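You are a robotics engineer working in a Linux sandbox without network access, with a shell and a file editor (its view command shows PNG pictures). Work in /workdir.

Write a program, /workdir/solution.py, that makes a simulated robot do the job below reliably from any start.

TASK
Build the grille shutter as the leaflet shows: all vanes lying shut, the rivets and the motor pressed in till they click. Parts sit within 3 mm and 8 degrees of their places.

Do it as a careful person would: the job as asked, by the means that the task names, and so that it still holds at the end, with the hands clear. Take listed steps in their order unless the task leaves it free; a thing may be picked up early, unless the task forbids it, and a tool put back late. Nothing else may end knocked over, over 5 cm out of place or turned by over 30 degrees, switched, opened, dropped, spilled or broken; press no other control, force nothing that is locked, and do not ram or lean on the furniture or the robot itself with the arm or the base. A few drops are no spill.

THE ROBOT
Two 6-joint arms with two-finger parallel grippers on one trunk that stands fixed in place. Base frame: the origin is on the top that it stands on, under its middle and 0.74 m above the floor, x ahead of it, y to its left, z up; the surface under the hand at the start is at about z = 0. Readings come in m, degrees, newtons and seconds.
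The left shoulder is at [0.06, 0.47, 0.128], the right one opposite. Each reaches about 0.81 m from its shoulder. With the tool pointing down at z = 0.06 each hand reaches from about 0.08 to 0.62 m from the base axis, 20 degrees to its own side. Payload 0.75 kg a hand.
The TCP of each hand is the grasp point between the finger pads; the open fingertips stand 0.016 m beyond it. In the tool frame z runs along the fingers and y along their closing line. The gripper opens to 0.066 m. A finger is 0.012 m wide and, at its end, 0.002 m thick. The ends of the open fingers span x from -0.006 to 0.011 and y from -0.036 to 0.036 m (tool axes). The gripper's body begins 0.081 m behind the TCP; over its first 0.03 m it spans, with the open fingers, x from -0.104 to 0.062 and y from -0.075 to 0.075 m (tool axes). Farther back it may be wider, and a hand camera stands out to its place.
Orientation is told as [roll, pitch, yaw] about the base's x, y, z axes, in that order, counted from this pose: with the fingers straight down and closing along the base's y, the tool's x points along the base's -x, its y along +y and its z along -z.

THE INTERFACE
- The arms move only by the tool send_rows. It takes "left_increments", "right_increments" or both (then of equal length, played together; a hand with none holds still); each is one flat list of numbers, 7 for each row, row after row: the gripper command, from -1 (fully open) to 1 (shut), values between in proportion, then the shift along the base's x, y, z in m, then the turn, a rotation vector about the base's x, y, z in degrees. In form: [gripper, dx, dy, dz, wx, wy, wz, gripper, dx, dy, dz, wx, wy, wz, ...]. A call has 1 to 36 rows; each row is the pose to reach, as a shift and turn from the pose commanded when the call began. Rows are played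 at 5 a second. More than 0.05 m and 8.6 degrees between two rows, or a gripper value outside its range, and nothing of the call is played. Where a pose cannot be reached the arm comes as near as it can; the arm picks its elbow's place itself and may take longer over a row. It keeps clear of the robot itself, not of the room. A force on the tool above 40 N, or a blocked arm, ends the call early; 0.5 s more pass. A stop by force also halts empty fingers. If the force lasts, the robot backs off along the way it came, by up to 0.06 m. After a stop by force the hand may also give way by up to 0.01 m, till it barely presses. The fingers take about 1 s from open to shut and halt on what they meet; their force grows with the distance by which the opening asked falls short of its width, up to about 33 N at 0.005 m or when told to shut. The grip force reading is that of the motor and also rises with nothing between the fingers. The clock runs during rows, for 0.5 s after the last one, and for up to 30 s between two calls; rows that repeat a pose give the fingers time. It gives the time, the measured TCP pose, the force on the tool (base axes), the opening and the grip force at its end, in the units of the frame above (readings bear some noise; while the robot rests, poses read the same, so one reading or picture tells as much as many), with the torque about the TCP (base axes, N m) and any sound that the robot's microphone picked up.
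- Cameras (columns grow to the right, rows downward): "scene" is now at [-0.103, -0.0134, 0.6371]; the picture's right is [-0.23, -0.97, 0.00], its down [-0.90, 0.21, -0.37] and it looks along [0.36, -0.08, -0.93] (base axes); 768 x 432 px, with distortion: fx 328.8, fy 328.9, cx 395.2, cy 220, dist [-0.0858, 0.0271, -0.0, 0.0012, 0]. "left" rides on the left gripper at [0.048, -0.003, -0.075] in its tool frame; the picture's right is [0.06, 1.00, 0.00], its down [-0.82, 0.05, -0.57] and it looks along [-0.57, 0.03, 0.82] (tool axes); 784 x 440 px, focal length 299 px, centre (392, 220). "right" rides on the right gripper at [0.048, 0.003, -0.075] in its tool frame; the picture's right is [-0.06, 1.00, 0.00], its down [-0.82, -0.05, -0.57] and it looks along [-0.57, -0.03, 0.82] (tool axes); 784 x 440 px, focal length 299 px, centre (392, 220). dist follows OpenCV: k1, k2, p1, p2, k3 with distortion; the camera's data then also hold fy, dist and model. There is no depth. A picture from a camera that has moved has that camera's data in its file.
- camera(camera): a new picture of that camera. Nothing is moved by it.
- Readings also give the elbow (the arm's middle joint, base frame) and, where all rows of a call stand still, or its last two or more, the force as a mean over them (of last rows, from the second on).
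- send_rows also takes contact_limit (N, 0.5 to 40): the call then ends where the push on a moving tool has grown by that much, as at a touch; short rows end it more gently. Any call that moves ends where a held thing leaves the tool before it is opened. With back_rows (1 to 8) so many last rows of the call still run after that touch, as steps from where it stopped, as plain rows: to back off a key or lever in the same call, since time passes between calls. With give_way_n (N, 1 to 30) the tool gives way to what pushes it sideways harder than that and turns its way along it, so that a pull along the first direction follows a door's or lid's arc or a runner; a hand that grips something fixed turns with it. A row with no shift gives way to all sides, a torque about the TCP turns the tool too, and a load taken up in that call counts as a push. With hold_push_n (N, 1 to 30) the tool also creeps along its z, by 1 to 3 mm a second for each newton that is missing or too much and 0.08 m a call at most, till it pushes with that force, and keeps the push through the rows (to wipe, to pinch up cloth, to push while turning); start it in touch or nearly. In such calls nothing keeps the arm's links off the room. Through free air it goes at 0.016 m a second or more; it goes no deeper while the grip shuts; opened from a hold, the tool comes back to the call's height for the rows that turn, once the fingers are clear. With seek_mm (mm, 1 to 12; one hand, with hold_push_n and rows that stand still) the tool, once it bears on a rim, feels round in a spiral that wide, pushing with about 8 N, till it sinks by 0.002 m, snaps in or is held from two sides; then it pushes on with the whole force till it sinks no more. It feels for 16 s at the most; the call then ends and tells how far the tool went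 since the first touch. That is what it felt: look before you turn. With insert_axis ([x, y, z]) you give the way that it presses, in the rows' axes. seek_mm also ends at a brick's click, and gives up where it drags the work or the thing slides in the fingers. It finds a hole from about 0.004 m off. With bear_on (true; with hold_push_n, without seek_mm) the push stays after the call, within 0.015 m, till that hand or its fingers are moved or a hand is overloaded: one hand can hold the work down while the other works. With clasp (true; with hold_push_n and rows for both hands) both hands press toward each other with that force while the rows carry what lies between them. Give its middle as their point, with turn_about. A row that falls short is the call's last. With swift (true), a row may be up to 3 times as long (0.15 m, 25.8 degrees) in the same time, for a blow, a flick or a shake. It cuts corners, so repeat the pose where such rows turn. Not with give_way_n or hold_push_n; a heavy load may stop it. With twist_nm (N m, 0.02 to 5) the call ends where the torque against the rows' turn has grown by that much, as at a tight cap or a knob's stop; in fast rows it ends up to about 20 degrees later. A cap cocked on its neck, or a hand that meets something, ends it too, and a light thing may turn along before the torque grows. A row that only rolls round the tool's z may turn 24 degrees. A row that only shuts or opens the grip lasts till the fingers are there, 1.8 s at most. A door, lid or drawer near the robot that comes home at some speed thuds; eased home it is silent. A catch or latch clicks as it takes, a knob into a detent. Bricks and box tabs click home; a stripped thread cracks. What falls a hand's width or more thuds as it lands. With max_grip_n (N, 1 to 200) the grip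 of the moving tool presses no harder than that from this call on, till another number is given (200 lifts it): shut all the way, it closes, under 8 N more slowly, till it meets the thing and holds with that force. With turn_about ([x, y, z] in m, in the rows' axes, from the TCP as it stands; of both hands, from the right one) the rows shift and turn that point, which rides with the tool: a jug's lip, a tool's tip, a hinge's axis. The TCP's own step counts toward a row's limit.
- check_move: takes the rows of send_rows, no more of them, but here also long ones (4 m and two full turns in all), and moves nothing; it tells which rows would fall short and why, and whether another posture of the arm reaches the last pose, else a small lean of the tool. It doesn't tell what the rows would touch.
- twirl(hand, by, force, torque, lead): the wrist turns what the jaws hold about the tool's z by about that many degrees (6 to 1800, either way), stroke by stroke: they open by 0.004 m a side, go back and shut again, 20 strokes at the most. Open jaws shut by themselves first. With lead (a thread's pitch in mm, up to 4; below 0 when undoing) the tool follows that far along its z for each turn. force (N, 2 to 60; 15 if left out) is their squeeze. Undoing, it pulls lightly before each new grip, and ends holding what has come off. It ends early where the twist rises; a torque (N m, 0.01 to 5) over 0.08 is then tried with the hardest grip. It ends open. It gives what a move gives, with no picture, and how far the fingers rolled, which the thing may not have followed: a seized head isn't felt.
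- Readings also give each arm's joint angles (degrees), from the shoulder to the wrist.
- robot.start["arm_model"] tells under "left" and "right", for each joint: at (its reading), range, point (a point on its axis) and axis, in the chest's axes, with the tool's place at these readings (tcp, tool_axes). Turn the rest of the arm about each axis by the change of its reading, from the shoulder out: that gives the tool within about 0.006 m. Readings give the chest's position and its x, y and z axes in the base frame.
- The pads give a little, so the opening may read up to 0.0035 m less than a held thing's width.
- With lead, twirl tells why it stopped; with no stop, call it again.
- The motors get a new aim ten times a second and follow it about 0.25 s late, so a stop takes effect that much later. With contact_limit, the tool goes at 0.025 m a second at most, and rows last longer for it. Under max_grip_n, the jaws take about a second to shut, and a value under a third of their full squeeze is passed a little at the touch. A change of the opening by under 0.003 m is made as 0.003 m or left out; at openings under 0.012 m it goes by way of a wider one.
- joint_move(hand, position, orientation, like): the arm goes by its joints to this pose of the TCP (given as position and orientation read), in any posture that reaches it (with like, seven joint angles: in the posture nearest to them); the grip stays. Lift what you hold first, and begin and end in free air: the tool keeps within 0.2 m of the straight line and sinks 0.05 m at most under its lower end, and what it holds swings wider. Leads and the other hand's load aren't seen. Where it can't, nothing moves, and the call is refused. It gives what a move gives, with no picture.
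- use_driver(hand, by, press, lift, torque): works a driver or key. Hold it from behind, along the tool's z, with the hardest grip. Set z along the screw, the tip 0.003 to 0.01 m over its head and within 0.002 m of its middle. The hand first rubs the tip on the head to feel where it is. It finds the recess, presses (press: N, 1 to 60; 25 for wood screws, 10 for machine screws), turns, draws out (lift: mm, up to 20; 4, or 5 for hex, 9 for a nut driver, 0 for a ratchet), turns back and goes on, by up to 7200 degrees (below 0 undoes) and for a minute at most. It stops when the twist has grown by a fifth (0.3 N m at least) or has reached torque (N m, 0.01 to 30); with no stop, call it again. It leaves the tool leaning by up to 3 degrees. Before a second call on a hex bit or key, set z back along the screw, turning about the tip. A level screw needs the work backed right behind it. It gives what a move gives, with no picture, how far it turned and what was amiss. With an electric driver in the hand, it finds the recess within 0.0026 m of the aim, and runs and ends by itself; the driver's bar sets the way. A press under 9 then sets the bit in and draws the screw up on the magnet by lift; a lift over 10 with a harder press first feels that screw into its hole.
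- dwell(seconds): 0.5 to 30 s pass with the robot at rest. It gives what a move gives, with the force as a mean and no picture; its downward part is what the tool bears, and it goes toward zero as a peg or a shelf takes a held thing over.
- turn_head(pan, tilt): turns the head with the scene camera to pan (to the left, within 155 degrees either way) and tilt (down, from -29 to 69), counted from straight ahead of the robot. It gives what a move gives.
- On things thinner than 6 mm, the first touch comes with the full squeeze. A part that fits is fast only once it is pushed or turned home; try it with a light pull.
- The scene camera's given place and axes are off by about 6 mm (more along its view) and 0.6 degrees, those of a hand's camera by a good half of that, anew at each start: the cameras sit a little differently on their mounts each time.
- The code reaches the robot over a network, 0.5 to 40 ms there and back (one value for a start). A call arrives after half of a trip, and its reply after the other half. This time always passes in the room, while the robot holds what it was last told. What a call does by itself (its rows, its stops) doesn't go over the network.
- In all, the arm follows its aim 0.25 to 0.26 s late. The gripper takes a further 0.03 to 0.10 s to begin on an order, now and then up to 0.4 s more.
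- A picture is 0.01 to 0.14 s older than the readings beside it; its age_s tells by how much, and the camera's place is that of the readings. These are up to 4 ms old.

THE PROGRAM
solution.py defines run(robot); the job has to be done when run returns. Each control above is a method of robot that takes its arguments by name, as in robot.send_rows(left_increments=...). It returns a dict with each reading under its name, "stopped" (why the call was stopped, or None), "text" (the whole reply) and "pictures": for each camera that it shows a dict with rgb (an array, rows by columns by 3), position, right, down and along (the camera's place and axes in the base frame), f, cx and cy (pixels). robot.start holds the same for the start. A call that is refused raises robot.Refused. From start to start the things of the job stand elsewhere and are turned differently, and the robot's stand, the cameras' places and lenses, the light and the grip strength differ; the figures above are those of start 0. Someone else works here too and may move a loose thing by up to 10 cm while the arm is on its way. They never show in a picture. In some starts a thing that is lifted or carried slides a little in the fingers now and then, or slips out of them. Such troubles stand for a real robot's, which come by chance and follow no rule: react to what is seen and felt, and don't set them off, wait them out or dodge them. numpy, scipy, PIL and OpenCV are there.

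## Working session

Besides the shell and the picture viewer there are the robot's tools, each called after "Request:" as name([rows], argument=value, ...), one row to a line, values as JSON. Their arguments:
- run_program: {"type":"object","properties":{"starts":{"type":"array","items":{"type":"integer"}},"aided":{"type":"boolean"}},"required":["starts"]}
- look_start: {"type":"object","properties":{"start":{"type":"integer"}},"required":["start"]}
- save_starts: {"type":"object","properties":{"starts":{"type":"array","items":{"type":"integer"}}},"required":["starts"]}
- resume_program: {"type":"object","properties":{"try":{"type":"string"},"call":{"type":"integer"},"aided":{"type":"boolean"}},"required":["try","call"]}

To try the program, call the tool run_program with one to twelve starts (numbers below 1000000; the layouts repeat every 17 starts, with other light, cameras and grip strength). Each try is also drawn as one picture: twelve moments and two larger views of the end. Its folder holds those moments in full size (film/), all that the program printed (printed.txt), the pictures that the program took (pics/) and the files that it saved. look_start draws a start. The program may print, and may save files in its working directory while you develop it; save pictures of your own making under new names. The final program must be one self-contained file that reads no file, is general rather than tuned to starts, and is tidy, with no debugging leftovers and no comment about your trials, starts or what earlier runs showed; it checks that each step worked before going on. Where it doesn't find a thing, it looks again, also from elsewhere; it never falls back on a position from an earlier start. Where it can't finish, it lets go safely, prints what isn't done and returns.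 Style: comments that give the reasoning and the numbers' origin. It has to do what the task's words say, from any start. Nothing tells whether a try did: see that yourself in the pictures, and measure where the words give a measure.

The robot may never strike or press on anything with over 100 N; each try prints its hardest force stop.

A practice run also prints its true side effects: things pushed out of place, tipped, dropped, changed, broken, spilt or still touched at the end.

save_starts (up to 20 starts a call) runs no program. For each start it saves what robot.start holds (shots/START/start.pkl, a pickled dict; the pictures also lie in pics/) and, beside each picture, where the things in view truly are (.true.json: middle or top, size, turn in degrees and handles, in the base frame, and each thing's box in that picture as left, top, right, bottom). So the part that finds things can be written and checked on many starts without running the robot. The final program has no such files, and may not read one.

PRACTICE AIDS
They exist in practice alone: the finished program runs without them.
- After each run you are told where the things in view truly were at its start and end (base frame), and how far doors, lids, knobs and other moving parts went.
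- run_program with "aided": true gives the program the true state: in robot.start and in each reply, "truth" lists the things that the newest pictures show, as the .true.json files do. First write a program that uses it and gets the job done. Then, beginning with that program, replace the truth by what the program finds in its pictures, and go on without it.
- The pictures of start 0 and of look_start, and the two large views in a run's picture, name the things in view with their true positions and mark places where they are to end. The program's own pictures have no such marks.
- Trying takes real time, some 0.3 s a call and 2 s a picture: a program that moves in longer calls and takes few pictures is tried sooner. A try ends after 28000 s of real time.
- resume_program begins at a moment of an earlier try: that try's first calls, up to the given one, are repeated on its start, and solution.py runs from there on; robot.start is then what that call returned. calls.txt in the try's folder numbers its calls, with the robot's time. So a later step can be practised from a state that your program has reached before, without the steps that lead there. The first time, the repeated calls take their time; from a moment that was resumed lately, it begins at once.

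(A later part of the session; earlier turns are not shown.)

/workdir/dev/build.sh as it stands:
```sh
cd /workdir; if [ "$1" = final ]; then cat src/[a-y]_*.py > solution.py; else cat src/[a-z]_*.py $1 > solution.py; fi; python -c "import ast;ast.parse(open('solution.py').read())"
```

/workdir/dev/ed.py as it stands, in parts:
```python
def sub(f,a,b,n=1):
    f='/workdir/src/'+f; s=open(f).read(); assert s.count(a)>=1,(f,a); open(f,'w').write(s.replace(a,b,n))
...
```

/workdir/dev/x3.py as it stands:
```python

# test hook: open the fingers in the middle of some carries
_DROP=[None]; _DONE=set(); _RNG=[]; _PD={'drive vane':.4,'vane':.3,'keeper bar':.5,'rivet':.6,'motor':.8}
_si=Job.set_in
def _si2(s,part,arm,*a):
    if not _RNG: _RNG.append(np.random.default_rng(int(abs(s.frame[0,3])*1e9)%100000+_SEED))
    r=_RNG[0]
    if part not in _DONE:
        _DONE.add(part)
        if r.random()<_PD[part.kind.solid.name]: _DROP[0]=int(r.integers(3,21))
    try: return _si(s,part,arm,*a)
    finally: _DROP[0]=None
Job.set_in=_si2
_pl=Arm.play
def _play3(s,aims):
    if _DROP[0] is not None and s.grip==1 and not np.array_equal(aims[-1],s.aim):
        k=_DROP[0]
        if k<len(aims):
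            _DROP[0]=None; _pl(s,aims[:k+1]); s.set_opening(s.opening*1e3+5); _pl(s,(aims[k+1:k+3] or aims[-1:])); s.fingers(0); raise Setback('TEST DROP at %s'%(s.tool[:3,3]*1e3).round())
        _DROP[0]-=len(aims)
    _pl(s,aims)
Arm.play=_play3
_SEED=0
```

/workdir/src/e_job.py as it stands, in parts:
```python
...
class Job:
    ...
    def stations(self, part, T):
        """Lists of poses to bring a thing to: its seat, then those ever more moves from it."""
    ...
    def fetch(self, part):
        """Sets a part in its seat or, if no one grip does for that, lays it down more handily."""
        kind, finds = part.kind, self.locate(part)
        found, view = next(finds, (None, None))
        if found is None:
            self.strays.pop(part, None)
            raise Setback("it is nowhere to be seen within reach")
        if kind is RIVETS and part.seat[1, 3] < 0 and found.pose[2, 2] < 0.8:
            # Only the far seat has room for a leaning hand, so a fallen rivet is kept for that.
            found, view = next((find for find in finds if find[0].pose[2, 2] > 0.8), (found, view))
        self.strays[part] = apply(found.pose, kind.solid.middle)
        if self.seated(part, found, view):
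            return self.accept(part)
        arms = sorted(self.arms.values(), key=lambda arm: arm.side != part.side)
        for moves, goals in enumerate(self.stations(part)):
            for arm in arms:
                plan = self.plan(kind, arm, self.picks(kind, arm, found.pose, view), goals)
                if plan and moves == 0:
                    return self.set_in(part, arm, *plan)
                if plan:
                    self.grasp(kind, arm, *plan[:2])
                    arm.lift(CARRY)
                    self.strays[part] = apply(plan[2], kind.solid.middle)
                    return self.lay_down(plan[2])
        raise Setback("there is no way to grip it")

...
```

```bash
cd /workdir; cat src/c_arm.py; cat src/z_debug.py
```

```text
# --------------------------------------------------------------------------------- moving

DOWN = pose(rotation=np.diag([-1.0, 1.0, -1.0]))
TIPS = shift(PAD_X, 0, FINGERTIP)
JOINTS = [0, 1, 3, 4, 5, 6]  # the readings list a seventh joint that these arms do not have
# How far a joint's aim has to lead before friction lets it move, and its N m per radian.
DEAD_BAND = np.array([0.25, 0.62, 0.43, 0.03, 0.08, 0.17]) * DEG
STIFFNESS = np.array([43, 265, 227, 10, 37, 10])
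# Shoulder and elbow sag as under so many newtons at the tool; the other joints hardly do.
WEIGHT = np.array([0, 11.2, 11.6, 0, 0, 0])
STRAIGHTEST_ELBOW = 24 * DEG  # the arm is stretched out at a reading of 11 degrees
STRAIGHTEST_WRIST = 15 * DEG  # near 0 the forearm would have to spin round
POST = 28 * MM                # the robot lets the gripper's body no nearer to the head's post
BERTH = 0.17                  # kept from the post and the arm's foot, for hand and load to turn


def raised(T, millimetres):
    return shift(z=millimetres) @ T


def backed(tool, millimetres):
    return tool @ shift(z=-millimetres)


def between(A, B, t):
    d = difference(A, B) * t
    return pose(A[:3, 3] + d[:3], motion(d)[:3, :3] @ A[:3, :3])


class Arm:
    """One arm with its camera. Its poses are true ones: readings corrected by joint offsets."""

    def __init__(self, robot, side):
        self.robot, self.side = robot, side
        self.sign = 1 if side == "left" else -1
        model, chest = robot.start["arm_model"][side], (0, 0, robot.start["chest position"][2])
        self.home = np.radians(model["at"])[JOINTS]
        self.limits = np.radians(model["range"])[JOINTS]
        self.limits[[2, 4], 0] = STRAIGHTEST_ELBOW, STRAIGHTEST_WRIST
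        self.axes = np.array(model["axis"])[JOINTS]
        self.axes /= norm(self.axes)[:, None]
        self.pivots = np.array(model["point"])[JOINTS] + chest
        self.shoulder = self.pivots[1, :2]
        self.home_tool = pose(np.add(model["tcp"], chest),
                              Rotation.from_matrix(np.transpose(model["tool_axes"])).as_matrix())
        self.mount = inverse(self.home_tool) @ camera_pose(robot.start["pictures"][side])
        self.offsets, self.base = np.zeros(6), np.eye(4)
        self.joints = self.home
        self.slack = np.zeros(6)  # where each joint stands in its dead band, from -1 to 1
        self.aim = self.home + self.lag(self.home)
        self.grip, self.opening = -1.0, robot.start[side + "_grip_width"]
        self.wrist = apply(inverse(self.home_tool), self.pivots[4])
        stretched = self.forward(np.r_[self.home[:2], STRAIGHTEST_ELBOW + 6 * DEG, self.home[3:]])
        self.span = norm(apply(stretched[0], self.wrist) - self.pivots[1])
        self.table_hue = None
        self.clicks = 0

    def forward(self, joints):
        """The tool's pose and Jacobian at these joint angles."""
        T, axes, pivots = np.eye(4), [], []
        for axis, pivot, angle in zip(self.axes, self.pivots, joints - self.home):
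            axes.append(T[:3, :3] @ axis)
            pivots.append(apply(T, pivot))
            R = cv2.Rodrigues(axis * angle)[0]
            T = T @ pose(pivot - R @ pivot, R)
        T = T @ self.home_tool
        return T, np.c_[np.cross(axes, T[:3, 3] - pivots), axes].T

    def solve(self, target, joints):
        """Joint angles near the given ones that put the tool at the target."""
        for _ in range(40):
            T, J = self.forward(joints)
            step = np.linalg.lstsq(J, difference(T, target), rcond=None)[0]
            joints = joints + step / max(1, abs(step).max() / 0.3)
            if abs(step).max() < 1e-4:
                return joints
        raise Setback(f"a pose is out of the {self.side} arm's reach")

    def joints_for(self, target, near=None):
        """The joint readings at which the tool truly is at the target."""
        joints = self.solve(inverse(self.base) @ target, self.home if near is None else near)
        return (joints - self.offsets + np.pi) % (2 * np.pi) - np.pi

    def bends_to(self, target):
        """Whether the joints' ranges allow the pose, with 4 degrees to spare."""
        try:
            joints = self.joints_for(target)
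        except Setback:
            return False
        return ((self.limits - joints[:, None]) * (-1, 1) > 4 * DEG).all()

    def tool_at(self, joints):
        return self.base @ self.forward(joints + self.offsets)[0]

    @property
    def tool(self):
        return self.tool_at(self.joints)

    def rows(self, aims):
        start = self.forward(self.aim)[0]
        rows = [(self.grip, *difference(start, self.forward(aim)[0]) / np.repeat([1, DEG], 3))
                for aim in aims]
        return {self.side + "_increments": np.ravel(rows).tolist()}

    def play(self, aims):
        """Sends joint aims as rows and reads where the arm got to."""
        for i in range(0, len(aims), 36):
            batch = aims[i:i + 36]
            try:
                reply = self.robot.send_rows(**self.rows(batch))
            except self.robot.Refused as refusal:
                raise Setback(f"the robot refuses a move: {refusal}") from None
            angles = Rotation.from_euler("xyz", reply[self.side + "_orientation"], degrees=True)
            read = pose(reply[self.side + "_position"], angles.as_matrix()) @ DOWN
            self.joints = self.solve(read, np.radians(reply[self.side + "_joint angles"])[JOINTS])
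            self.opening, self.aim = reply[self.side + "_grip_width"], batch[-1]
            self.clicks += any(word in str(reply.get("heard")) for word in ("snap", "click"))
            trouble = reply["stopped"] or next((k for k in reply if "out of reach" in k), None)
            if trouble:
                # The robot has dropped its aim and holds the arm where it is.
                self.aim = self.joints + self.lag(self.joints)
                raise Setback(trouble)

    def path(self, targets, stride):
        """Joint readings along straight lines through the targets, stride mm a row at most."""
        path, here = [self.joints], self.tool
        for target in targets:
            d = difference(here, target) / MM_DEG
            count = int(max(norm(d[:3]) / stride, norm(d[3:]) / 7)) + 1
            for k in range(count):
                joints = self.joints_for(between(here, target, (k + 1) / count), path[-1])
                path.append(joints.clip(self.limits[:, 0], self.limits[:, 1] - DEG))
            here = target
        return path[1:]

    def lag(self, joints):
        """How far the aims have to lead the joints, for the arm's weight and its friction."""
        return WEIGHT * self.forward(joints)[1][2] / STIFFNESS + self.slack * DEAD_BAND

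    def surplus(self):
        """The lag beyond that: a small error of the model in free air, a push when touching."""
        return self.aim - self.joints - self.lag(self.joints)

    def follow(self, path, surplus):
        aims = []
        for last, joints in zip([self.joints] + path, path):
            self.slack = (self.slack + (joints - last) / (0.08 * DEG)).clip(-1, 1)
            aims.append(joints + self.lag(joints) + surplus)
        self.play(aims)

    def move(self, *targets, stride=30):
        self.follow(self.path(targets, stride), 0)

    def rest(self):
        """Waits in free air until the arm has stopped swaying, and learns from where it is."""
        for _ in range(4):
            before = self.tool
            self.play([self.aim])
            if norm(offset(before, self.tool)[:3]) < 0.7:
                break
        self.aim = self.aim - 0.3 * self.surplus()

    def settle(self, target, tolerance):
        """Corrects until the fingertips are within the tolerance (tool axes; mm and degrees).

        The joints stick and jump, so each correction lands a little at random; the demand is
        eased step by step so that the last landing is one of the better ones.
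        """
        def error(joints):
            return offset(target @ TIPS, self.tool_at(joints) @ TIPS) / tolerance

        for k in range(25):
            miss, allowed = error(self.joints), 1 + (k / 14) ** 2
            if abs(miss).max() < allowed:
                return
            if norm(self.forward(self.joints)[1][:3] @ self.surplus()) > 12 * MM:
                break
            # The wrist has the least friction and the shoulder the most, so it is used last.
            J = np.transpose([error(self.joints + 1e-4 * e) - miss for e in np.eye(6)]) / 1e-4
            for used in ((0, 0, 0, 1, 1, 1), (0, 0, 1, 1, 1, 1), (1, 0, 1, 1, 1, 1), 1):
                step = np.linalg.lstsq(J * used, -miss, rcond=None)[0]
                if abs(miss + J @ step).max() < 0.75 * allowed:
                    break
            self.follow([self.joints + 0.7 * step], self.surplus())
        raise Setback(f"the {self.side} hand does not get to its place")

    def lower(self, target):
        """Sinks to a pose in short stages, so that it bears on an obstacle with 10 N at most."""
        height = (self.tool[2, 3] - target[2, 3]) / MM
        for stage in np.linspace(height, 0, max(0, int(height / 13.5)) + 2)[1:]:
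            for _ in range(2):
                self.follow(self.path([raised(target, stage)], 4), self.surplus())
                missing = (self.tool[2, 3] - target[2, 3]) / MM - stage
                if not 1.2 < missing < 5:
                    break
            if missing > 3:
                return

    def lift(self, millimetres):
        """Takes any push off and raises the hand."""
        self.move(self.drawn_in(raised(self.tool, millimetres)), stride=8)

    def press(self):
        """Pushes down ever harder until something clicks or the fingers slip off.

        Each joint's aim leads by just the torque that the push needs of it, so the soft arm
        pushes straight. Push fits take up to 24 N, and the robot stops itself at 40 N.
        """
        start, per_newton = self.aim, -self.forward(self.joints)[1][2] / STIFFNESS
        clicks, floor = self.clicks, self.tool[2, 3] - 8 * MM
        for force in (6, 12, 17, 22, 27, 32):
            self.play([start + per_newton * (force - k) for k in (3, 1.5, 0)])
            if self.clicks > clicks or self.tool[2, 3] < floor:
                break
        eased = self.aim - self.surplus()
        self.play([(self.aim + eased) / 2, eased])

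    def drawn_in(self, T):
        """The pose, moved level toward the shoulder as far as the arm's length demands."""
        wrist = apply(T, self.wrist) - apply(self.base, self.pivots[1])
        excess = 1 - np.sqrt(max(0, self.span ** 2 - wrist[2] ** 2)) / norm(wrist[:2])
        return pose(-max(0, excess) * wrist * (1, 1, 0)) @ T

    def kept_off(self, T):
        """The pose, moved level out of the berths of the post and of the arm's own foot."""
        place = T[:3, 3].copy()
        for centre in (np.zeros(2), self.shoulder):
            away = place[:2] - centre
            place[:2] = centre + away * max(1, BERTH / norm(away))
        return self.drawn_in(pose(place, T[:3, :3]))

    def route(self, target, height):
        """Waypoints up to a height, round the post and the arm's own foot, and to the target."""
        start, end = (self.drawn_in(raised(T, max(0, height - T[2, 3] / MM)))
                      for T in (self.tool, target))
        d = difference(start, end) / MM_DEG
        if norm(d[:2]) < 50 and norm(d[3:]) < 20:
            return [start, end, target]
        first, last = self.joints_for(start, self.joints), self.joints_for(end)
        way = []
        for t in np.linspace(0, 1, 5):
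            # Turning as the joints would keeps the wrist within its range.
            rotation = self.tool_at(first + t * (last - first))[:3, :3]
            place = between(self.kept_off(start), self.kept_off(end), t)[:3, 3]
            way.append(self.kept_off(pose(place, rotation)))
        return [start, *way, end, target]

    def travel(self, target, height=100):
        self.move(*self.route(target, height))
        self.rest()

    def spans(self, T):
        """A quick test that the arm is long enough, and that the hand keeps off the post."""
        if not np.array_equal(self.drawn_in(T), T):
            return False
        if norm(apply(T, HAND_BODY)[:, :2]).min() > POST + 25 * MM:
            return True
        try:
            # The robot keeps clear of itself by its own readings.
            return norm(apply(self.forward(self.joints_for(T))[0], HAND_BODY)[:, :2]).min() > POST
        except Setback:
            return False

    def reaches(self, target):
        """Asks the robot if the arm gets there clear of itself, with 6 mm to spare."""
        toward = min((centre - target[:2, 3] for centre in (0, self.shoulder)), key=norm)
        beyond = pose((*6 * MM * toward / norm(toward), 0)) @ target
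        if not self.bends_to(target):
            return False
        try:
            aims = [self.joints_for(T) for T in (*self.route(target, 100), self.drawn_in(beyond))]
            return "fall short" not in self.robot.check_move(**self.rows(aims))["text"]
        except (Setback, self.robot.Refused):
            return False

    def park(self):
        """Beside the work, out of the other arm's way and the scene camera's."""
        place = pose((0.26, 0.36 * self.sign, 0.2)) @ DOWN
        if norm(difference(self.tool, place)[:3]) > 0.04:
            self.travel(place, 120)

    def set_opening(self, millimetres):
        """Takes effect with the next move."""
        self.grip = 1 - millimetres / 33

    def fingers(self, millimetres):
        self.set_opening(millimetres)
        self.play([self.aim] * 3)

    def picture(self):
        return self.robot.camera(camera=self.side)["pictures"][self.side]

    def look(self):
        return View(self.picture(), self.joints, self.tool, self.mount, self.opening, self.table_hue)

    def sighting(self, point, yaw, inward, forward, distance):
        """A pose that shows a point above the fingertips, leaning toward shoulder and front."""
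        T = turn(x=-self.sign * inward) @ turn(y=forward) @ turn(z=-self.sign * yaw) @ DOWN
        return pose(point - apply(T @ self.mount @ turn(x=18), np.array([0, 0, distance]))) @ T

    def calibrate(self, sightings, frame, mount):
        """Finds the joint offsets at which all (view, fit)s show one frame.

        Returns the frame's pose, and by how many mm the worst view disagrees with it.
        """
        seen = [(view.joints, inverse(view.camera) @ found.pose,
                 # No view is trusted to better than 0.3 mm and 0.1 degrees.
                 np.linalg.cholesky(np.linalg.inv(
                     np.linalg.inv(found.information + np.eye(6))
                     + np.diag(np.repeat([0.3, 0.1], 3) * MM_DEG) ** 2)).T)
                for view, found in sightings]

        def unpack(x):
            """x counts in the errors to be expected of joints, mount and scene camera."""
            return (x[:6] * 2.5 * DEG, TIPS @ turn(*0.2 * x[6:9]) @ inverse(TIPS) @ mount,
                    frame @ shift(*6 * x[9:11]) @ turn(z=4 * x[11]))

        def residuals(x):
            offsets, camera, place = unpack(x)
            return np.concatenate([x] + [
                weight @ (offset(place, self.forward(joints + offsets)[0] @ camera @ M) * MM_DEG)
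                for joints, M, weight in seen])

        self.offsets, self.mount, place = unpack(
            least_squares(residuals, np.zeros(12), loss="soft_l1", f_scale=2).x)
        return place, max(norm(offset(place, self.tool_at(joints) @ self.mount @ M)[:3])
                          for joints, M, _ in seen)



# ======== DEBUG
import pickle as _pk, sys as _sys, traceback as _tb, time as _time
np.set_printoptions(suppress=True,linewidth=250,precision=2)
_L=[]; _N=[0,0]; _F=[]; _V=[]
def _log(*a): _L.append(' '.join(str(x) for x in a))
def _who():
    f=_sys._getframe(2); s=[]
    while f and f.f_code.co_name!='run':
        if f.f_code.co_name[0] not in '<_': s.append(f.f_code.co_name)
        f=f.f_back
    return '<'.join(s[:3])
_sh=shutter
def shutter(*p):
    s=_sh(*p); s.key=tuple(PARTS.index(x) for x in p); return s
def _nm(s): return getattr(s,'key',s.name)
_fit=fit
def _fit2(view,solid,guess,spread,others=(),**k):
    r=_fit(view,solid,guess,spread,others,**k)
    if 'recognise' not in _who(): _log(f'   F{len(_F)} pic{view.n}',_who(),solid.name,'q%.2f'%r.quality,'d',offset(guess,r.pose),'at',r.pose[:3,3]*1e3,'%.1f'%heading(r.pose))
    _F.append(dict(n=view.n,side=view.side,tool=view.tool,camera=view.camera,opening=view.opening,hue=view.colours.hue,solid=_nm(solid),guess=guess,spread=spread,others=[(_nm(s),T) for s,T in others],pose=r.pose,q=r.quality,joints=view.joints,k=k))
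    return r
fit=_fit2
_look=Arm.look
def _look2(s):
    v=_look(s); v.n=_N[0]; v.side=s.side; v.opening=s.opening; return v
Arm.look=_look2
_play=Arm.play
def _play2(s,aims,**o):
    try: _play(s,aims,**o)
    finally:
        r=_N[1]; T=s.tool
        ex={k:v for k,v in r.items() if not k.startswith(('left_','right_','chest','head','left joints allow','right joints allow')) and k not in('text','time','pictures','truth','arm_model') and v is not None}
        _log(f'c{_N[0]} t{r["time"]:.0f}',s.side[0],_who(),len(aims),(T[:3,3]*1e3).round(1),Rotation.from_matrix((T@DOWN)[:3,:3]).as_euler('xyz',degrees=True).round(1),'F',r[s.side+'_force'],'w%.1f'%(s.opening*1e3),r[s.side+'_grasp_force'],ex or '')
        _P.append(dict(n=_N[0],who=_who(),side=s.side,q=s.joints,aim=s.aim,aims=aims,F=r[s.side+'_force']+r[s.side+'_moment'],J=s.forward(s.joints)[1],T=T))
_P=[]
Arm.play=_play2
_cal=Arm.calibrate
def _cal2(s,si,fr,m):
    p,w=_cal(s,si,fr,m); _log('  CAL worst %.1f'%w,s.offsets/DEG,s.mount[:3,3]*1e3,'rms',np.sqrt(np.mean([offset(p,s.forward(v.joints+s.offsets)[0]@s.mount@inverse(v.camera)@f.pose)**2 for v,f in si],0))); return p,w
Arm.calibrate=_cal2
_find=Overview.find
def _find2(s,solid,*a,**k):
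    r=_find(s,solid,*a,**k); _log('  SURVEY',_N[0],solid.name,[('%.2f'%c,*(T[:2,3]*1e3).round().tolist(),round(heading(T))) for c,T in r]); return r
Overview.find=_find2
class _R:
    def __init__(s,r): s.r=r; s.start=r.start; s.Refused=r.Refused
    def __getattr__(s,k):
        def f(**a):
            _N[0]+=1; r=getattr(s.r,k)(**a)
            if k=='send_rows': _N[1]=r
            if k=='camera' and a['camera']!='scene': _V.append(_N[0])
            if k=='check_move' and 'fall short' in r['text']: _log('  CHECK',r['text'][:200])
            return r
        return f
_seated=Job.seated
def _seated2(s,part,f,v):
    r=_seated(s,part,f,v); T=f.pose; _log('  SEAT',_who(),part.name,r,'q%.2f'%f.quality,offset(s.frame@part.seat,T).round(1)); return r
Job.seated=_seated2
_grasp=Job.grasp
def _grasp2(s,kind,arm,grip,T):
    _log('  GRASP',kind.solid.name,arm.side,[g is grip for g in kind.grips].index(True),(T[:3,3]*1e3).round(),round(heading(T)),'up',T[2,:3].round(1),'lean %.0f'%(np.arccos(-(T@grip.tool)[2,2])/DEG)); return _grasp(s,kind,arm,grip,T)
Job.grasp=_grasp2
_rec=Job.recognise
def _rec2(s,v,kind,point):
    n=len(_F); r=_rec(s,v,kind,point); m=len(_F)-n; del _F[n:]
    _F.append(dict(n=v.n,side=v.side,tool=v.tool,camera=v.camera,opening=v.opening,hue=v.colours.hue,solid=kind.solid.name,guess=pose(point),spread=None,others=[(_nm(a),T) for a,T in s.assembly()],pose=r.pose if r else pose(point),q=r.quality if r else 0,joints=v.joints))
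    _log(f'  REC F{n} pic{v.n}',kind.solid.name,m,'fits',(point*1e3).round(),r and 'q%.2f like %.2f'%(r.quality,likeness(v,kind.solid,r.pose,s.around(kind,r.pose))),*(((r.pose[:3,3]*1e3).round(1),round(heading(r.pose)),'up',r.pose[2,:3].round(2)) if r else ())); return r
Job.recognise=_rec2
_lay=Job.lay_down
def _lay2(s,T): _log('  LAY',(T[:3,3]*1e3).round(),round(heading(T)),'up',T[2,:3].round(1)); return _lay(s,T)
Job.lay_down=_lay2
_ST={}; _adv=Job.advance
def _adv2(s):
    ix=PARTS.index; _log('ADVANCE',_N[0],s.pending()[0].name)
    _ST[_N[0]]=_pk.dumps(dict(arms={k:{a:b for a,b in v.__dict__.items() if a!='robot'} for k,v in s.arms.items()},frame=s.frame,fitted=list(map(ix,s.fitted)),clicked=list(map(ix,s.clicked)),strays={ix(k):v for k,v in s.strays.items()},blocked=s.blocked))
    return _adv(s)
Job.advance=_adv2
def _resume(n,blob):
    st=_pk.loads(blob); _N[0]=n
    def init(s,robot,side): s.__dict__.update(st['arms'][side]); s.robot=robot
    def prepare(s):
        s.frame=st['frame']; s.fitted=[PARTS[i] for i in st['fitted']]; s.clicked=[PARTS[i] for i in st['clicked']]; s.strays={PARTS[i]:v for i,v in st['strays'].items()}; s.blocked=st['blocked']; next(s.outlooks())
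    Arm.__init__=init; Job.prepare=prepare
_print=print
def print(*a): _print(*[str(x).replace('; the commanded pose is now the measured one','') for x in a]); _log('PRINT',*a)
_run=run
def run(robot):
    try: _run(_R(robot))
    except Exception: print(_tb.format_exc()[-900:])
    finally:
        _print('calls',_N[0],'cpu %.0f'%_time.process_time())
        open('log.txt','w').write('\n'.join(_L)+'\n'); _pk.dump((_F,_P,_V,_ST),open('fits.pkl','wb'))
```

```bash
cd /workdir; cat src/b_vision.py; cat dev/sum.sh dev/tail.sh dev/q9.py dev/ed.py
```

```text
# --------------------------------------------------------------------------------- seeing

def camera_pose(picture):
    axes = np.c_[picture["right"], picture["down"], picture["along"]]
    return pose(picture["position"], Rotation.from_matrix(axes).as_matrix())


class Colours:
    """Tells how well each pixel of a picture matches the colours of the job."""

    def __init__(self, rgb, table_hue=None, shade=0.0):
        self.shade = np.float32([shade, 0, 0])
        r, g, b = cv2.split(np.log(cv2.GaussianBlur(rgb.astype(np.float32), (0, 0), 0.8) + 8))
        values = np.dstack([(r + g + b) / 3, r - g, b - (r + g) / 2])
        # The table is the commonest hue in the brighter part of the picture.
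        bright = values[::3, ::3].reshape(-1, 3)
        bright = bright[bright[:, 0] >= np.median(bright[:, 0])]
        self.hue = table_hue
        if table_hue is None:
            hues = bright[bright[:, 2] <= np.percentile(bright[:, 2], 60), 1:]
            self.hue = max(hues[::len(hues) // 60], key=lambda h: (norm(hues - h) < 0.025).sum())
        miss = norm(bright[:, 1:] - self.hue)
        level = np.percentile(bright[miss <= max(0.04, np.percentile(miss, 1)), 0], 60)
        self.values = values - np.float32([level, *self.hue])
        self.cache = {}

    def distance(self, colour):
        if colour not in self.cache:
            low, high = np.float32(COLOURS[COLOUR_NAMES[colour]]).T
            excess = self.values - self.values.clip(low - self.shade, high)
            self.cache[colour] = norm(excess / COLOUR_NOISE)
        return self.cache[colour]

    def share(self, colour, *rivals):
        """1 where a pixel has the colour, 0 where it has a rival's, little where it has none."""
        rival = np.minimum(np.min([self.distance(r) for r in rivals], axis=0), 3) + 0.05
        return rival ** 2 / (rival ** 2 + (self.distance(colour) + 0.05) ** 2)

    def contrast(self, a, b):
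        """A picture that is higher by about 1 where it has colour a than where it has b."""
        if (a, b) not in self.cache:
            lighter = COLOURS[COLOUR_NAMES[a]][0][1] - COLOURS[COLOUR_NAMES[b]][0][1]
            order = np.sign(lighter) * (abs(lighter) > 0.6)
            self.cache[a, b] = np.float32((self.share(a, b) - self.share(b, a)) / 2
                                          + 0.3 * order * self.values[..., 0])
        return self.cache[a, b]


class View:
    """A picture from a hand's camera, with the arm's posture and the fingers in front of it."""

    def __init__(self, picture, joints, tool, mount, opening, table_hue):
        self.image = cv2.GaussianBlur(picture["rgb"].astype(np.float32), (0, 0), 0.6)
        # The hand's own shadow takes up to half of the light.
        self.colours = Colours(picture["rgb"], table_hue, shade=0.6)
        self.picture, self.focal = picture, picture["f"]
        self.centre = np.array([picture["cx"], picture["cy"]]) - 0.5
        self.joints, self.tool, self.camera = joints, tool, tool @ mount
        self.hand = Solid("hand", finger_pieces(opening / MM), 100)

    def project(self, points):
        return self.focal * points[..., :2] / np.maximum(points[..., 2:], MM) + self.centre

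    def rays(self, pixels):
        return np.c_[(pixels - self.centre) / self.focal, np.ones(len(pixels))]

    def expect(self, pixels, bodies):
        """The colours that these (solid, pose)s and the hand would give the pixels."""
        return cast(self.camera, self.rays(pixels), [*bodies, (self.hand, self.tool)])[2]

    def inside(self, pixels):
        return (abs(pixels - self.centre) < self.centre - 3).all(-1)

    def index(self, pixels):
        rows, columns = self.image.shape[:2]
        return ((pixels[..., 1] + 0.5).clip(0, rows - 1).astype(int),
                (pixels[..., 0] + 0.5).clip(0, columns - 1).astype(int))


class Outline:
    """The edges that a view should show of a solid at a pose, with the colours either side."""

    def __init__(self, view, solid, T, others):
        self.view = view
        M = inverse(view.camera) @ T
        points, along = solid.edges(inverse(M)[:3, 3])
        keep = view.inside(view.project(apply(M, points)))
        points, along = points[keep], along[keep]
        seen = apply(M, points)
        pixels = view.project(seen)
        tangent = view.project(apply(M, points + 1e-4 * along)) - pixels
        across = tangent[:, ::-1] * (-1, 1) / (norm(tangent)[:, None] + 1e-12)

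        # An edge counts if nothing hides it and no second edge blurs into it.
        probes = np.vstack([pixels + k * across for k in (-1.6, -0.1, 0.1, 1.6)])
        bodies = [(solid, T), *others] + [(view.hand, view.tool)] * (solid is not OPEN_FINGERS)
        depth, normal, colour = (a.reshape(4, len(pixels), *a.shape[1:])
                                 for a in cast(view.camera, view.rays(probes), bodies))

        def alike(i, j, cosine):
            return (colour[i] == colour[j]) & ((normal[i] * normal[j]).sum(1) > cosine)

        keep = (alike(0, 1, 0.72) & alike(2, 3, 0.72) & ~alike(1, 2, 0.85)
                & (depth[1:3].min(0) > seen[:, 2] - 1.5 * MM))
        self.points, self.pixels, self.across = points[keep], pixels[keep], across[keep]
        self.before, self.after = colour[1, keep], colour[2, keep]
        self.contrasting = self.before != self.after

        # Pixels that each edge moves across itself per small motion of the solid.
        seen = seen[keep]
        lever = np.c_[self.across, -(self.across * seen[:, :2]).sum(1) / seen[:, 2]]
        lever = view.focal * lever / seen[:, 2:] @ M[:3, :3]
        self.jacobian = np.c_[lever, np.cross(self.points, lever)]

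    def colour_pairs(self):
        for a, b in sorted(set(zip(self.before, self.after))):
            if a != b:
                yield (self.before == a) & (self.after == b), self.view.colours.contrast(a, b)

    def search(self, reach):
        """Finds each edge within reach pixels across it; returns its shift and a weight."""
        steps = np.arange(-reach - 3, reach + 3.1, 0.5)
        lines = self.pixels[:, None] + steps[:, None] * self.across[:, None]
        along = self.across[:, None, ::-1] * (1, -1)

        def sample(image, where):
            return cv2.remap(image, where.astype(np.float32), None, cv2.INTER_CUBIC,
                             borderMode=cv2.BORDER_REPLICATE)

        profile = sum(sample(self.view.image, lines + k * along) for k in (-1, 0, 1)) / 3
        slope = norm(profile[:, 6:-4] - profile[:, 4:-6]) / np.sqrt(3)
        left, middle, right = slope[:, :-2], slope[:, 1:-1], slope[:, 2:]
        # Creases within one colour are easily mistaken, so they count only at close range.
        belief = np.full(middle.shape, 0.6 if reach < 4 else 0.05)
        for rows, contrast in self.colour_pairs():
            c = sample(contrast, lines[rows])
            belief[rows] = (c[:, :-12] + c[:, 3:-9] - c[:, 9:-3] - c[:, 12:]) / 2
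        belief = belief.clip(0.02, 0.6) / 0.6
        score = (((middle > left) & (middle >= right)) * np.sqrt(middle) * belief
                 * self.view.inside(lines[:, 6:-6])
                 * np.exp(-0.5 * (steps[6:-6] / reach) ** 2))
        best = np.arange(len(score)), score.argmax(1)
        bend = np.maximum((2 * middle - left - right)[best], 1e-6)
        found = steps[6:-6][best[1]] + (0.25 * (right - left)[best] / bend).clip(-0.5, 0.5)
        return found, (score[best] > 0) * belief[best] * ((middle[best] - 2) / 8).clip(0, 1)


def rough_fit(view, solid, guess, spread, others):
    """Tries a cloud of poses and draws it in on those with the right colours along the edges."""
    outline = Outline(view, solid, guess, others)
    chosen = np.flatnonzero(outline.contrasting)
    if len(chosen) < 8:
        return guess
    chosen = chosen[np.linspace(0, len(chosen) - 1, min(len(chosen), 110)).astype(int)]
    layer, layers = np.zeros(len(outline.points), int), []
    for rows, contrast in outline.colour_pairs():
        layer[rows] = len(layers)
        layers.append(contrast)
    layers, layer = np.array(layers), layer[chosen]
    points, across = outline.points[chosen], outline.across[chosen]
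    M = inverse(view.camera) @ guess
    random = np.random.default_rng(0)
    best = np.zeros((1, 6))
    for count, scatter, gap in ((2500, 1, 7), (800, 0.35, 6), (600, 0.18, 4), (500, 0.08, 3)):
        cloud = best[random.integers(len(best), size=count)]
        cloud = np.vstack([best, cloud + scatter * random.standard_normal((count, 6))])
        d = cloud * spread
        R = Rotation.from_rotvec(d[:, 3:]).as_matrix()
        pixels = view.project(apply(M, points @ R.transpose(0, 2, 1) + d[:, None, :3]))
        score = sum(-k * layers[(layer, *view.index(pixels + k * gap * across))] for k in (-1, 1))
        best = cloud[np.argsort(0.003 * (cloud ** 2).sum(1) - score.mean(1))[:15]]
    return guess @ motion(best[0] * spread)


@dataclass
class Fit:
    pose: np.ndarray
    quality: float = 0.0            # share of the expected outline that was found
    support: float = 0.0            # how many of its points were found, less half of the others
    information: np.ndarray = None  # inverse covariance, in the solid's own axes


def fit(view, solid, guess, spread, others=()):
    """Fits a solid's edges to a view. spread: how far off the guess may be (3 mm, 3 degrees)."""
    spread = np.array(spread) * MM_DEG
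    if solid is RIVET:
        spread[5] = 1e-4  # its turn about the stem can't be seen
    T = rough_fit(view, solid, guess, spread, others)
    for reach in (9, 6, 4, 3, 2, 2):
        outline = Outline(view, solid, T, others)
        if len(outline.points) < 20 or not outline.contrasting.any():
            return Fit(guess)
        found, trust = outline.search(reach)
        J, pull = outline.jacobian, offset(T, guess) * MM_DEG / spread ** 2
        d = np.zeros(6)
        for k in range(6):
            weight = trust / (1 + ((found - J @ d) * (1 + 0.7 * k) / reach) ** 2)
            information = J.T @ (J * weight[:, None])
            d = np.linalg.solve(information + np.diag(spread ** -2), J.T @ (weight * found) + pull)
        T = T @ motion(d)
    matched = (abs(found - J @ d) < 1.3) & (trust > 0.15)
    return Fit(T, max(matched[outline.contrasting].mean(), matched.mean()),
               (1.5 * matched - 0.5).sum(), information)


def likeness(view, solid, T, others):
    """How much better a view's colours are explained with the solid there than without it.

    It counts in the solid's outline area as seen from above, so a good match gives about 1.
    """
    corners = view.project(apply(inverse(view.camera) @ T, solid.corners))
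    low, high = corners.min(0), corners.max(0)
    pixels = low + np.indices((40, 40)).reshape(2, -1).T / 39 * (high - low)
    pixels = pixels[view.inside(pixels)]
    misfit = np.minimum(3, [view.colours.distance(k)[view.index(pixels)]
                            for k in range(len(COLOURS))])
    without, with_it = (misfit[view.expect(pixels, bodies), np.arange(len(pixels))].sum()
                        for bodies in (others, [(solid, T), *others]))
    scale = view.focal / (view.camera[2, 3] - 20 * MM)
    return (without - with_it) * np.prod(high - low) / (3 * 40 ** 2 * solid.area * scale ** 2)


class Overview:
    """A picture redrawn as a map of the table, true to scale at one height."""

    CELL = 2 * MM

    def __init__(self, picture, camera, height, middle=(0.13, 0), size=(350, 520), hue=None):
        cells = np.indices(size).reshape(2, -1).T
        self.size, self.corner = size, middle - np.multiply(size, self.CELL / 2)
        self.places = (self.corner + cells * self.CELL).reshape(*size, 2)
        points = np.c_[self.places.reshape(-1, 2), np.full(len(cells), height)]
        seen = apply(inverse(camera), points)
        x, y = seen[:, :2].T / np.maximum(seen[:, 2], MM)
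        k1, k2, p1, p2, k3 = picture.get("dist", np.zeros(5))
        r2 = x * x + y * y
        radial = 1 + r2 * (k1 + r2 * (k2 + r2 * k3))
        u = picture["f"] * (x * radial + 2 * p1 * x * y + p2 * (r2 + 2 * x * x))
        v = picture.get("fy", picture["f"]) * (y * radial + 2 * p2 * x * y + p1 * (r2 + 2 * y * y))
        pixels = np.float32(np.c_[u + picture["cx"], v + picture["cy"]] - 0.5)
        self.colours = Colours(cv2.remap(picture["rgb"], pixels.reshape(*size, 2), None,
                                         cv2.INTER_LINEAR), hue)

    def find(self, solid, rest, area=1, crowding=1):
        """Places where the solid may lie in the attitude rest, as (score, pose), best first."""
        def share(name):
            # Seen from afar under the lamps, the black frame shines as light as a grey vane.
            alike = {name, "hole", "grey" if name == "black" else name}
            return self.colours.share(COLOUR_NAMES.index(name), *(
                k for k, rival in enumerate(COLOUR_NAMES) if rival not in alike))

        shares = {k: share(COLOUR_NAMES[k]) for k in set(solid.colours)}
        cluttered = (shares[solid.colours[0]]
                     + crowding * (self.colours.distance(TABLE) / 2).clip(0, 1)) / 2
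        rest = pose(apply(rest, solid.middle) * (-1, -1, 0)) @ rest
        extent = abs(apply(rest, solid.corners)[:, :2]).max(0)
        half = int(norm(extent) / self.CELL) + 7
        angles, scores = np.arange(-180, 180, 7.5), []
        for angle in angles:
            paint = np.zeros((2 * half + 1, 2 * half + 1), np.uint8)
            for corners, colour in zip(solid.pieces, solid.colours):
                cells = apply(turn(z=angle) @ rest, corners)[:, 1::-1] / self.CELL + half
                hull = cv2.convexHull((cells * 8).round().astype(np.int32))
                cv2.fillConvexPoly(paint, hull, colour, shift=3)
            # A thing has its own colours inside and mostly bare table in a ring around it.
            body = np.float32(paint != TABLE)
            ring = cv2.dilate(body, np.ones((11, 11))) - cv2.dilate(body, np.ones((5, 5)))
            scores.append(sum(cv2.filter2D(shares[k], -1, (paint == k) / body.sum())
                              for k in shares) - cv2.filter2D(cluttered, -1, ring / ring.sum()))
        best, which = np.max(scores, axis=0) * area, np.argmax(scores, axis=0)
        found = []
        while best.max() > 0.15 and len(found) < 6:
            cell = np.unravel_index(best.argmax(), self.size)
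            place = pose((*self.places[cell], 0)) @ turn(z=angles[which[cell]])
            found.append((best[cell], place @ rest))
            apart = abs((self.places - place[:2, 3]) @ place[:2, :2])
            best[(apart < 1.7 * extent).all(2)] = 0
        return found


class Bench(Overview):
    """Where the table is bare, and where the leaflet and the bins wall it off."""

    TALLEST = 48 * MM  # no loose thing is higher than the finished shutter
    WALL_SLOPE = 0.7   # the leaflet leans back by 35 degrees

    def __init__(self, picture):
        super().__init__(picture, camera_pose(picture), 0)
        bare = cv2.morphologyEx(np.uint8(self.colours.distance(TABLE) < 1), cv2.MORPH_OPEN,
                                np.ones((5, 5)))
        self.distances = cv2.distanceTransform(bare, cv2.DIST_L2, 3) * self.CELL
        # The table's two ends for each y; notches no wider than a part (85 cells) are parts.
        x = self.places[..., 0]
        self.wall = grey_closing(np.where(bare, x, -1).max(0), 85, mode="nearest")
        self.area = ((x > grey_opening(np.where(bare, x, 1).min(0), 85)) & (x < self.wall)
                     & (norm(self.places) > 30 * MM))

    def cells(self, points):
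        cells = np.rint((points[:, :2] - self.corner) / self.CELL).astype(int)
        return tuple(cells.clip(0, np.subtract(self.size, 1)).T)

    def room(self, points):
        """The least width of bare table round these points."""
        return self.distances[self.cells(points)].min(initial=1)

    def clears(self, points):
        """Whether the points keep off the table, the things on it and the wall."""
        x, _, z = points.T
        return ((x < self.wall[self.cells(points)[1]] + self.WALL_SLOPE * z).all()
                and z.min() > 6 * MM and self.room(points[z < self.TALLEST]) > 0)


# sum.sh RUNNO [pattern]
for d in /workdir/runs/$1_start*; do echo "== $(basename $d)"; grep -E "${2:-PRINT|GRASP|heard|stopped|out of reach}" $d/log.txt | cut -c1-${3:-150}; done
# tail.sh RUN FROMPATTERN [n]: the decisions after the first line that matches
sed -n "/$2/,\$p" /workdir/runs/$1/log.txt | grep -E "PRINT|GRASP|LAY|REC|ADVANCE" | sed -E 's/ +/ /g; s/\. / /g; s/\.\]/]/g; s/\[ /[/g; s/Trying (the )?//' | cut -c1-130 | head -${3:-60}
exec(open('/workdir/dev/lib.py').read())
# chains of moves for fallen parts, offline
rng=np.random.default_rng(1)
for run in sys.argv[1].split(','):
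  ST=pickle.load(open(f'/workdir/runs/{run}/fits.pkl','rb'))[3]
  for pi in eval(sys.argv[2]):
    n=min([n for n in ST if len(pickle.loads(ST[n])['fitted'])==pi] or [max(ST)]); j=loadjob(run,n); j.fitted=PARTS[:pi]; part=PARTS[pi]; kind=part.kind
    print(run,part.name)
    for ri,rest in enumerate(kind.rests[1:]):
        sp=j.spots(part,[rest]); out=[]
        for T in [spun(kind.solid,sp[k],rng.uniform(-11,11)) for k in rng.integers(len(sp),size=3)]:
            s=''; t=time.time()
            for it in range(6):
                plan=None
                for m,goals in enumerate(j.stations(part,T)):
                    for arm in sorted(j.arms.values(),key=lambda a:a.side!=part.side):
                        picks=[(g,tw) for g in kind.grips for tw in j.holds(kind,arm,g,T)]; picks.sort(key=lambda p:round((p[1]@p[0].tool)[2,2],1))
                        plan=j.plan(kind,arm,picks,goals)
                        if plan: break
                    if plan: break
                if not plan: s+='X'; break
                s+='%d%s[%d](%d,%d)'%(m,arm.side[0],len(goals),*[np.arccos(-(X@plan[0].tool)[2,2].clip(-1,1))/DEG for X in plan[1:]]); T=plan[2]
                if m<2: break
                if abs(T[2,2]+.616)<.02: T=lying(kind.solid,pose(T[:3,3])@pose(rotation=(pose(rotation=T[:3,:3])@(np.eye(4) if kind is not RIVETS else turn(z=-np.degrees(np.arctan2(T[2,0],T[2,1]))))@turn(x=-38))[:3,:3]))[0]
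            out.append(s+' %.0fs'%(time.time()-t))
        print('   rest',ri+1,' | '.join(out))
def sub(f,a,b,n=1):
    f='/workdir/src/'+f; s=open(f).read(); assert s.count(a)>=1,(f,a); open(f,'w').write(s.replace(a,b,n))
def cut(f,a,b,new):
    f='/workdir/src/'+f; s=open(f).read(); i=s.index(a); j=s.index(b,i) if b else len(s); open(f,'w').write(s[:i]+new+s[j:])
A,B,C,P,D='a_geo.py','b_vision.py','c_arm.py','d_parts.py','e_job.py'
```

```bash
cd /workdir; python - <<'E'
exec(open('dev/ed.py').read())
sub(D,"self.stations(part))","self.stations(part, found.pose))")
E
sed -n '/def spots/,/return spots/p' src/e_job.py; sh dev/build.sh dev/x3.py; python -m pyflakes solution.py 2>&1 | head; cp -r src dev/src_v4; cat dev/lib.py
```

```text
    def spots(self, part, attitudes):
        """Poses on the bare table that the part's own arm reaches, and some that both do."""
        places = np.mgrid[0:0.37:0.02, -0.46:0.47:0.02].reshape(2, -1).T
        handy = {side: (abs(norm(places - arm.shoulder) - 0.38) < 0.18) & (norm(places) > BERTH)
                 for side, arm in self.arms.items()}
        spots = []
        for attitude, yaw in itertools.product(attitudes, ALL_ROUND):
            T = turn(z=heading(self.frame) + yaw) @ attitude
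            outline = apply(T, part.kind.solid.samples[::5, 0])[:, :2]
            rooms = np.array([self.bench.room(outline + place) for place in places])
            for room in (rooms * handy[part.side], rooms * handy["left"] * handy["right"]):
                while room.max() > 12 * MM:
                    place = places[room.argmax()]
                    spots.append(pose((*place, 0)) @ T)
                    room[norm(places - place) < 0.05] = 0
        return spots
python3.13: No module named pyflakes
import glob,pickle,json,sys,time
for _f in sorted(glob.glob('/workdir/src/[a-y]_*.py')): exec(compile(open(_f).read(),_f,'exec'))
np.set_printoptions(suppress=True,linewidth=200,precision=2)
NAME={'shutter frame':(FRAME,(2,-19.7,0)),'drive vane':(DRIVE,(-15,-7,0)),'shutter vane':(VANE,(-15,0,0)),'keeper bar':(BAR,(0,0,0)),'push rivet':(RIVET,(0,0,26)),'shutter motor':(MOTOR,(0,-5,0))}
def tpose(t): return pose((*t['centre'][:2],0))@turn(z=t['yaw'])@shift(*NAME[t['name']][1])
def truth(i): return [(NAME[t['name']][0],tpose(t)) for t in json.load(open(f'/workdir/shots/{i}/pics/000_scene.true.json'))['things'] if t['name'] in NAME]
def draw(v,items,z=2,box=None,others=()):
    im=cv2.resize((255*(v.image[...,::-1].clip(0,255)/255.)**.7).astype(np.uint8),None,fx=z,fy=z,interpolation=cv2.INTER_CUBIC)
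    if 'hand' in sys.argv:
        for P in v.hand.pieces: cv2.polylines(im,[cv2.convexHull(((v.project(apply(inverse(v.camera)@v.tool,P))+.5)*z).astype(np.int32))],True,(255,255,0),1)
    for k,(S,T) in enumerate(items):
        o=Outline(v,S,T,list(others)+items[:k]+items[k+1:])
        if not len(o.pixels): continue
        f,w=o.search(2)
        for u,ok,c in zip(o.pixels,(abs(f)<1.3)&(w>.15),o.contrasting): cv2.circle(im,tuple(np.rint(((u+.5)*z-.5)*8).astype(int)),8,(0,200,0) if ok else (0,0,255) if c else (255,0,255),-1,cv2.LINE_AA,3)
    if box: im=im[box[1]*z:box[3]*z,box[0]*z:box[2]*z]
    return im
def sheet(ims,n=2,f='/workdir/dev/a.png'):
    ims=list(ims)
    while len(ims)%n: ims.append(ims[0]*0)
    cv2.imwrite(f,np.vstack([np.hstack(ims[i:i+n]) for i in range(0,len(ims),n)]))
class _S(dict):
    def __missing__(s,k): return shutter(*[PARTS[i] for i in k])
SOL=_S({s.name:s for s in list(globals().values()) if isinstance(s,Solid)})
class Run:
    def __init__(s,name):
        s.d=glob.glob(f'/workdir/runs/{name}')[0]; s.F,s.P=pickle.load(open(s.d+'/fits.pkl','rb'))[:2]
        ns=sorted({f['n'] for f in s.F}); fs=sorted([f for f in glob.glob(s.d+'/pics/*.png') if 'scene' not in f and '/000_' not in f],key=lambda f:int(f.split('/')[-1].split('_')[0]))
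        x=pickle.load(open(s.d+'/fits.pkl','rb'))
        if len(x)>2: ns=x[2]
        s.file=dict(zip(ns,fs))
    def view(s,k):
        f=s.F[k]; p=dict(rgb=cv2.imread(s.file[f['n']])[...,::-1],f=298.8,cx=392,cy=220)
        return View(p,f['joints'],f['tool'],inverse(f['tool'])@f['camera'],f['opening'],f['hue'])
    def args(s,k): f=s.F[k]; return s.view(k),SOL[f['solid']],f['guess'],f['spread'],[(SOL[n],T) for n,T in f['others']]

KIND={k.solid.name:k for k in (DRIVES,VANES,BARS,RIVETS,MOTORS)}
def fakejob(others):
    j=Job.__new__(Job); j.assembly=lambda without=None:[o for o in others if o[0] is not SOCKET]; return j

def loadjob(run,n=None):
    ST=pickle.load(open(f'/workdir/runs/{run}/fits.pkl','rb'))[3]; n=n or max(ST); st=pickle.loads(ST[n])
    j=Job.__new__(Job); j.arms={}; j.load=None
    for k,d in st['arms'].items():
        a=j.arms[k]=Arm.__new__(Arm); a.__dict__.update(d); a.reaches=a.bends_to
    j.frame=st['frame']; j.fitted=[PARTS[i] for i in st['fitted']]; j.clicked=[PARTS[i] for i in st['clicked']]; j.strays={PARTS[i]:v for i,v in st['strays'].items()}; j.blocked=st['blocked']
    f=max((f for f in glob.glob(f'/workdir/runs/{run}/pics/*_scene.png') if int(f.split('/')[-1].split('_')[0])<=n),key=lambda f:int(f.split('/')[-1].split('_')[0]))
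    p=json.load(open(f[:-3]+'json')); p['rgb']=np.ascontiguousarray(cv2.imread(f)[...,::-1]); j.bench=Bench(p); j.picture=p
    return j
```

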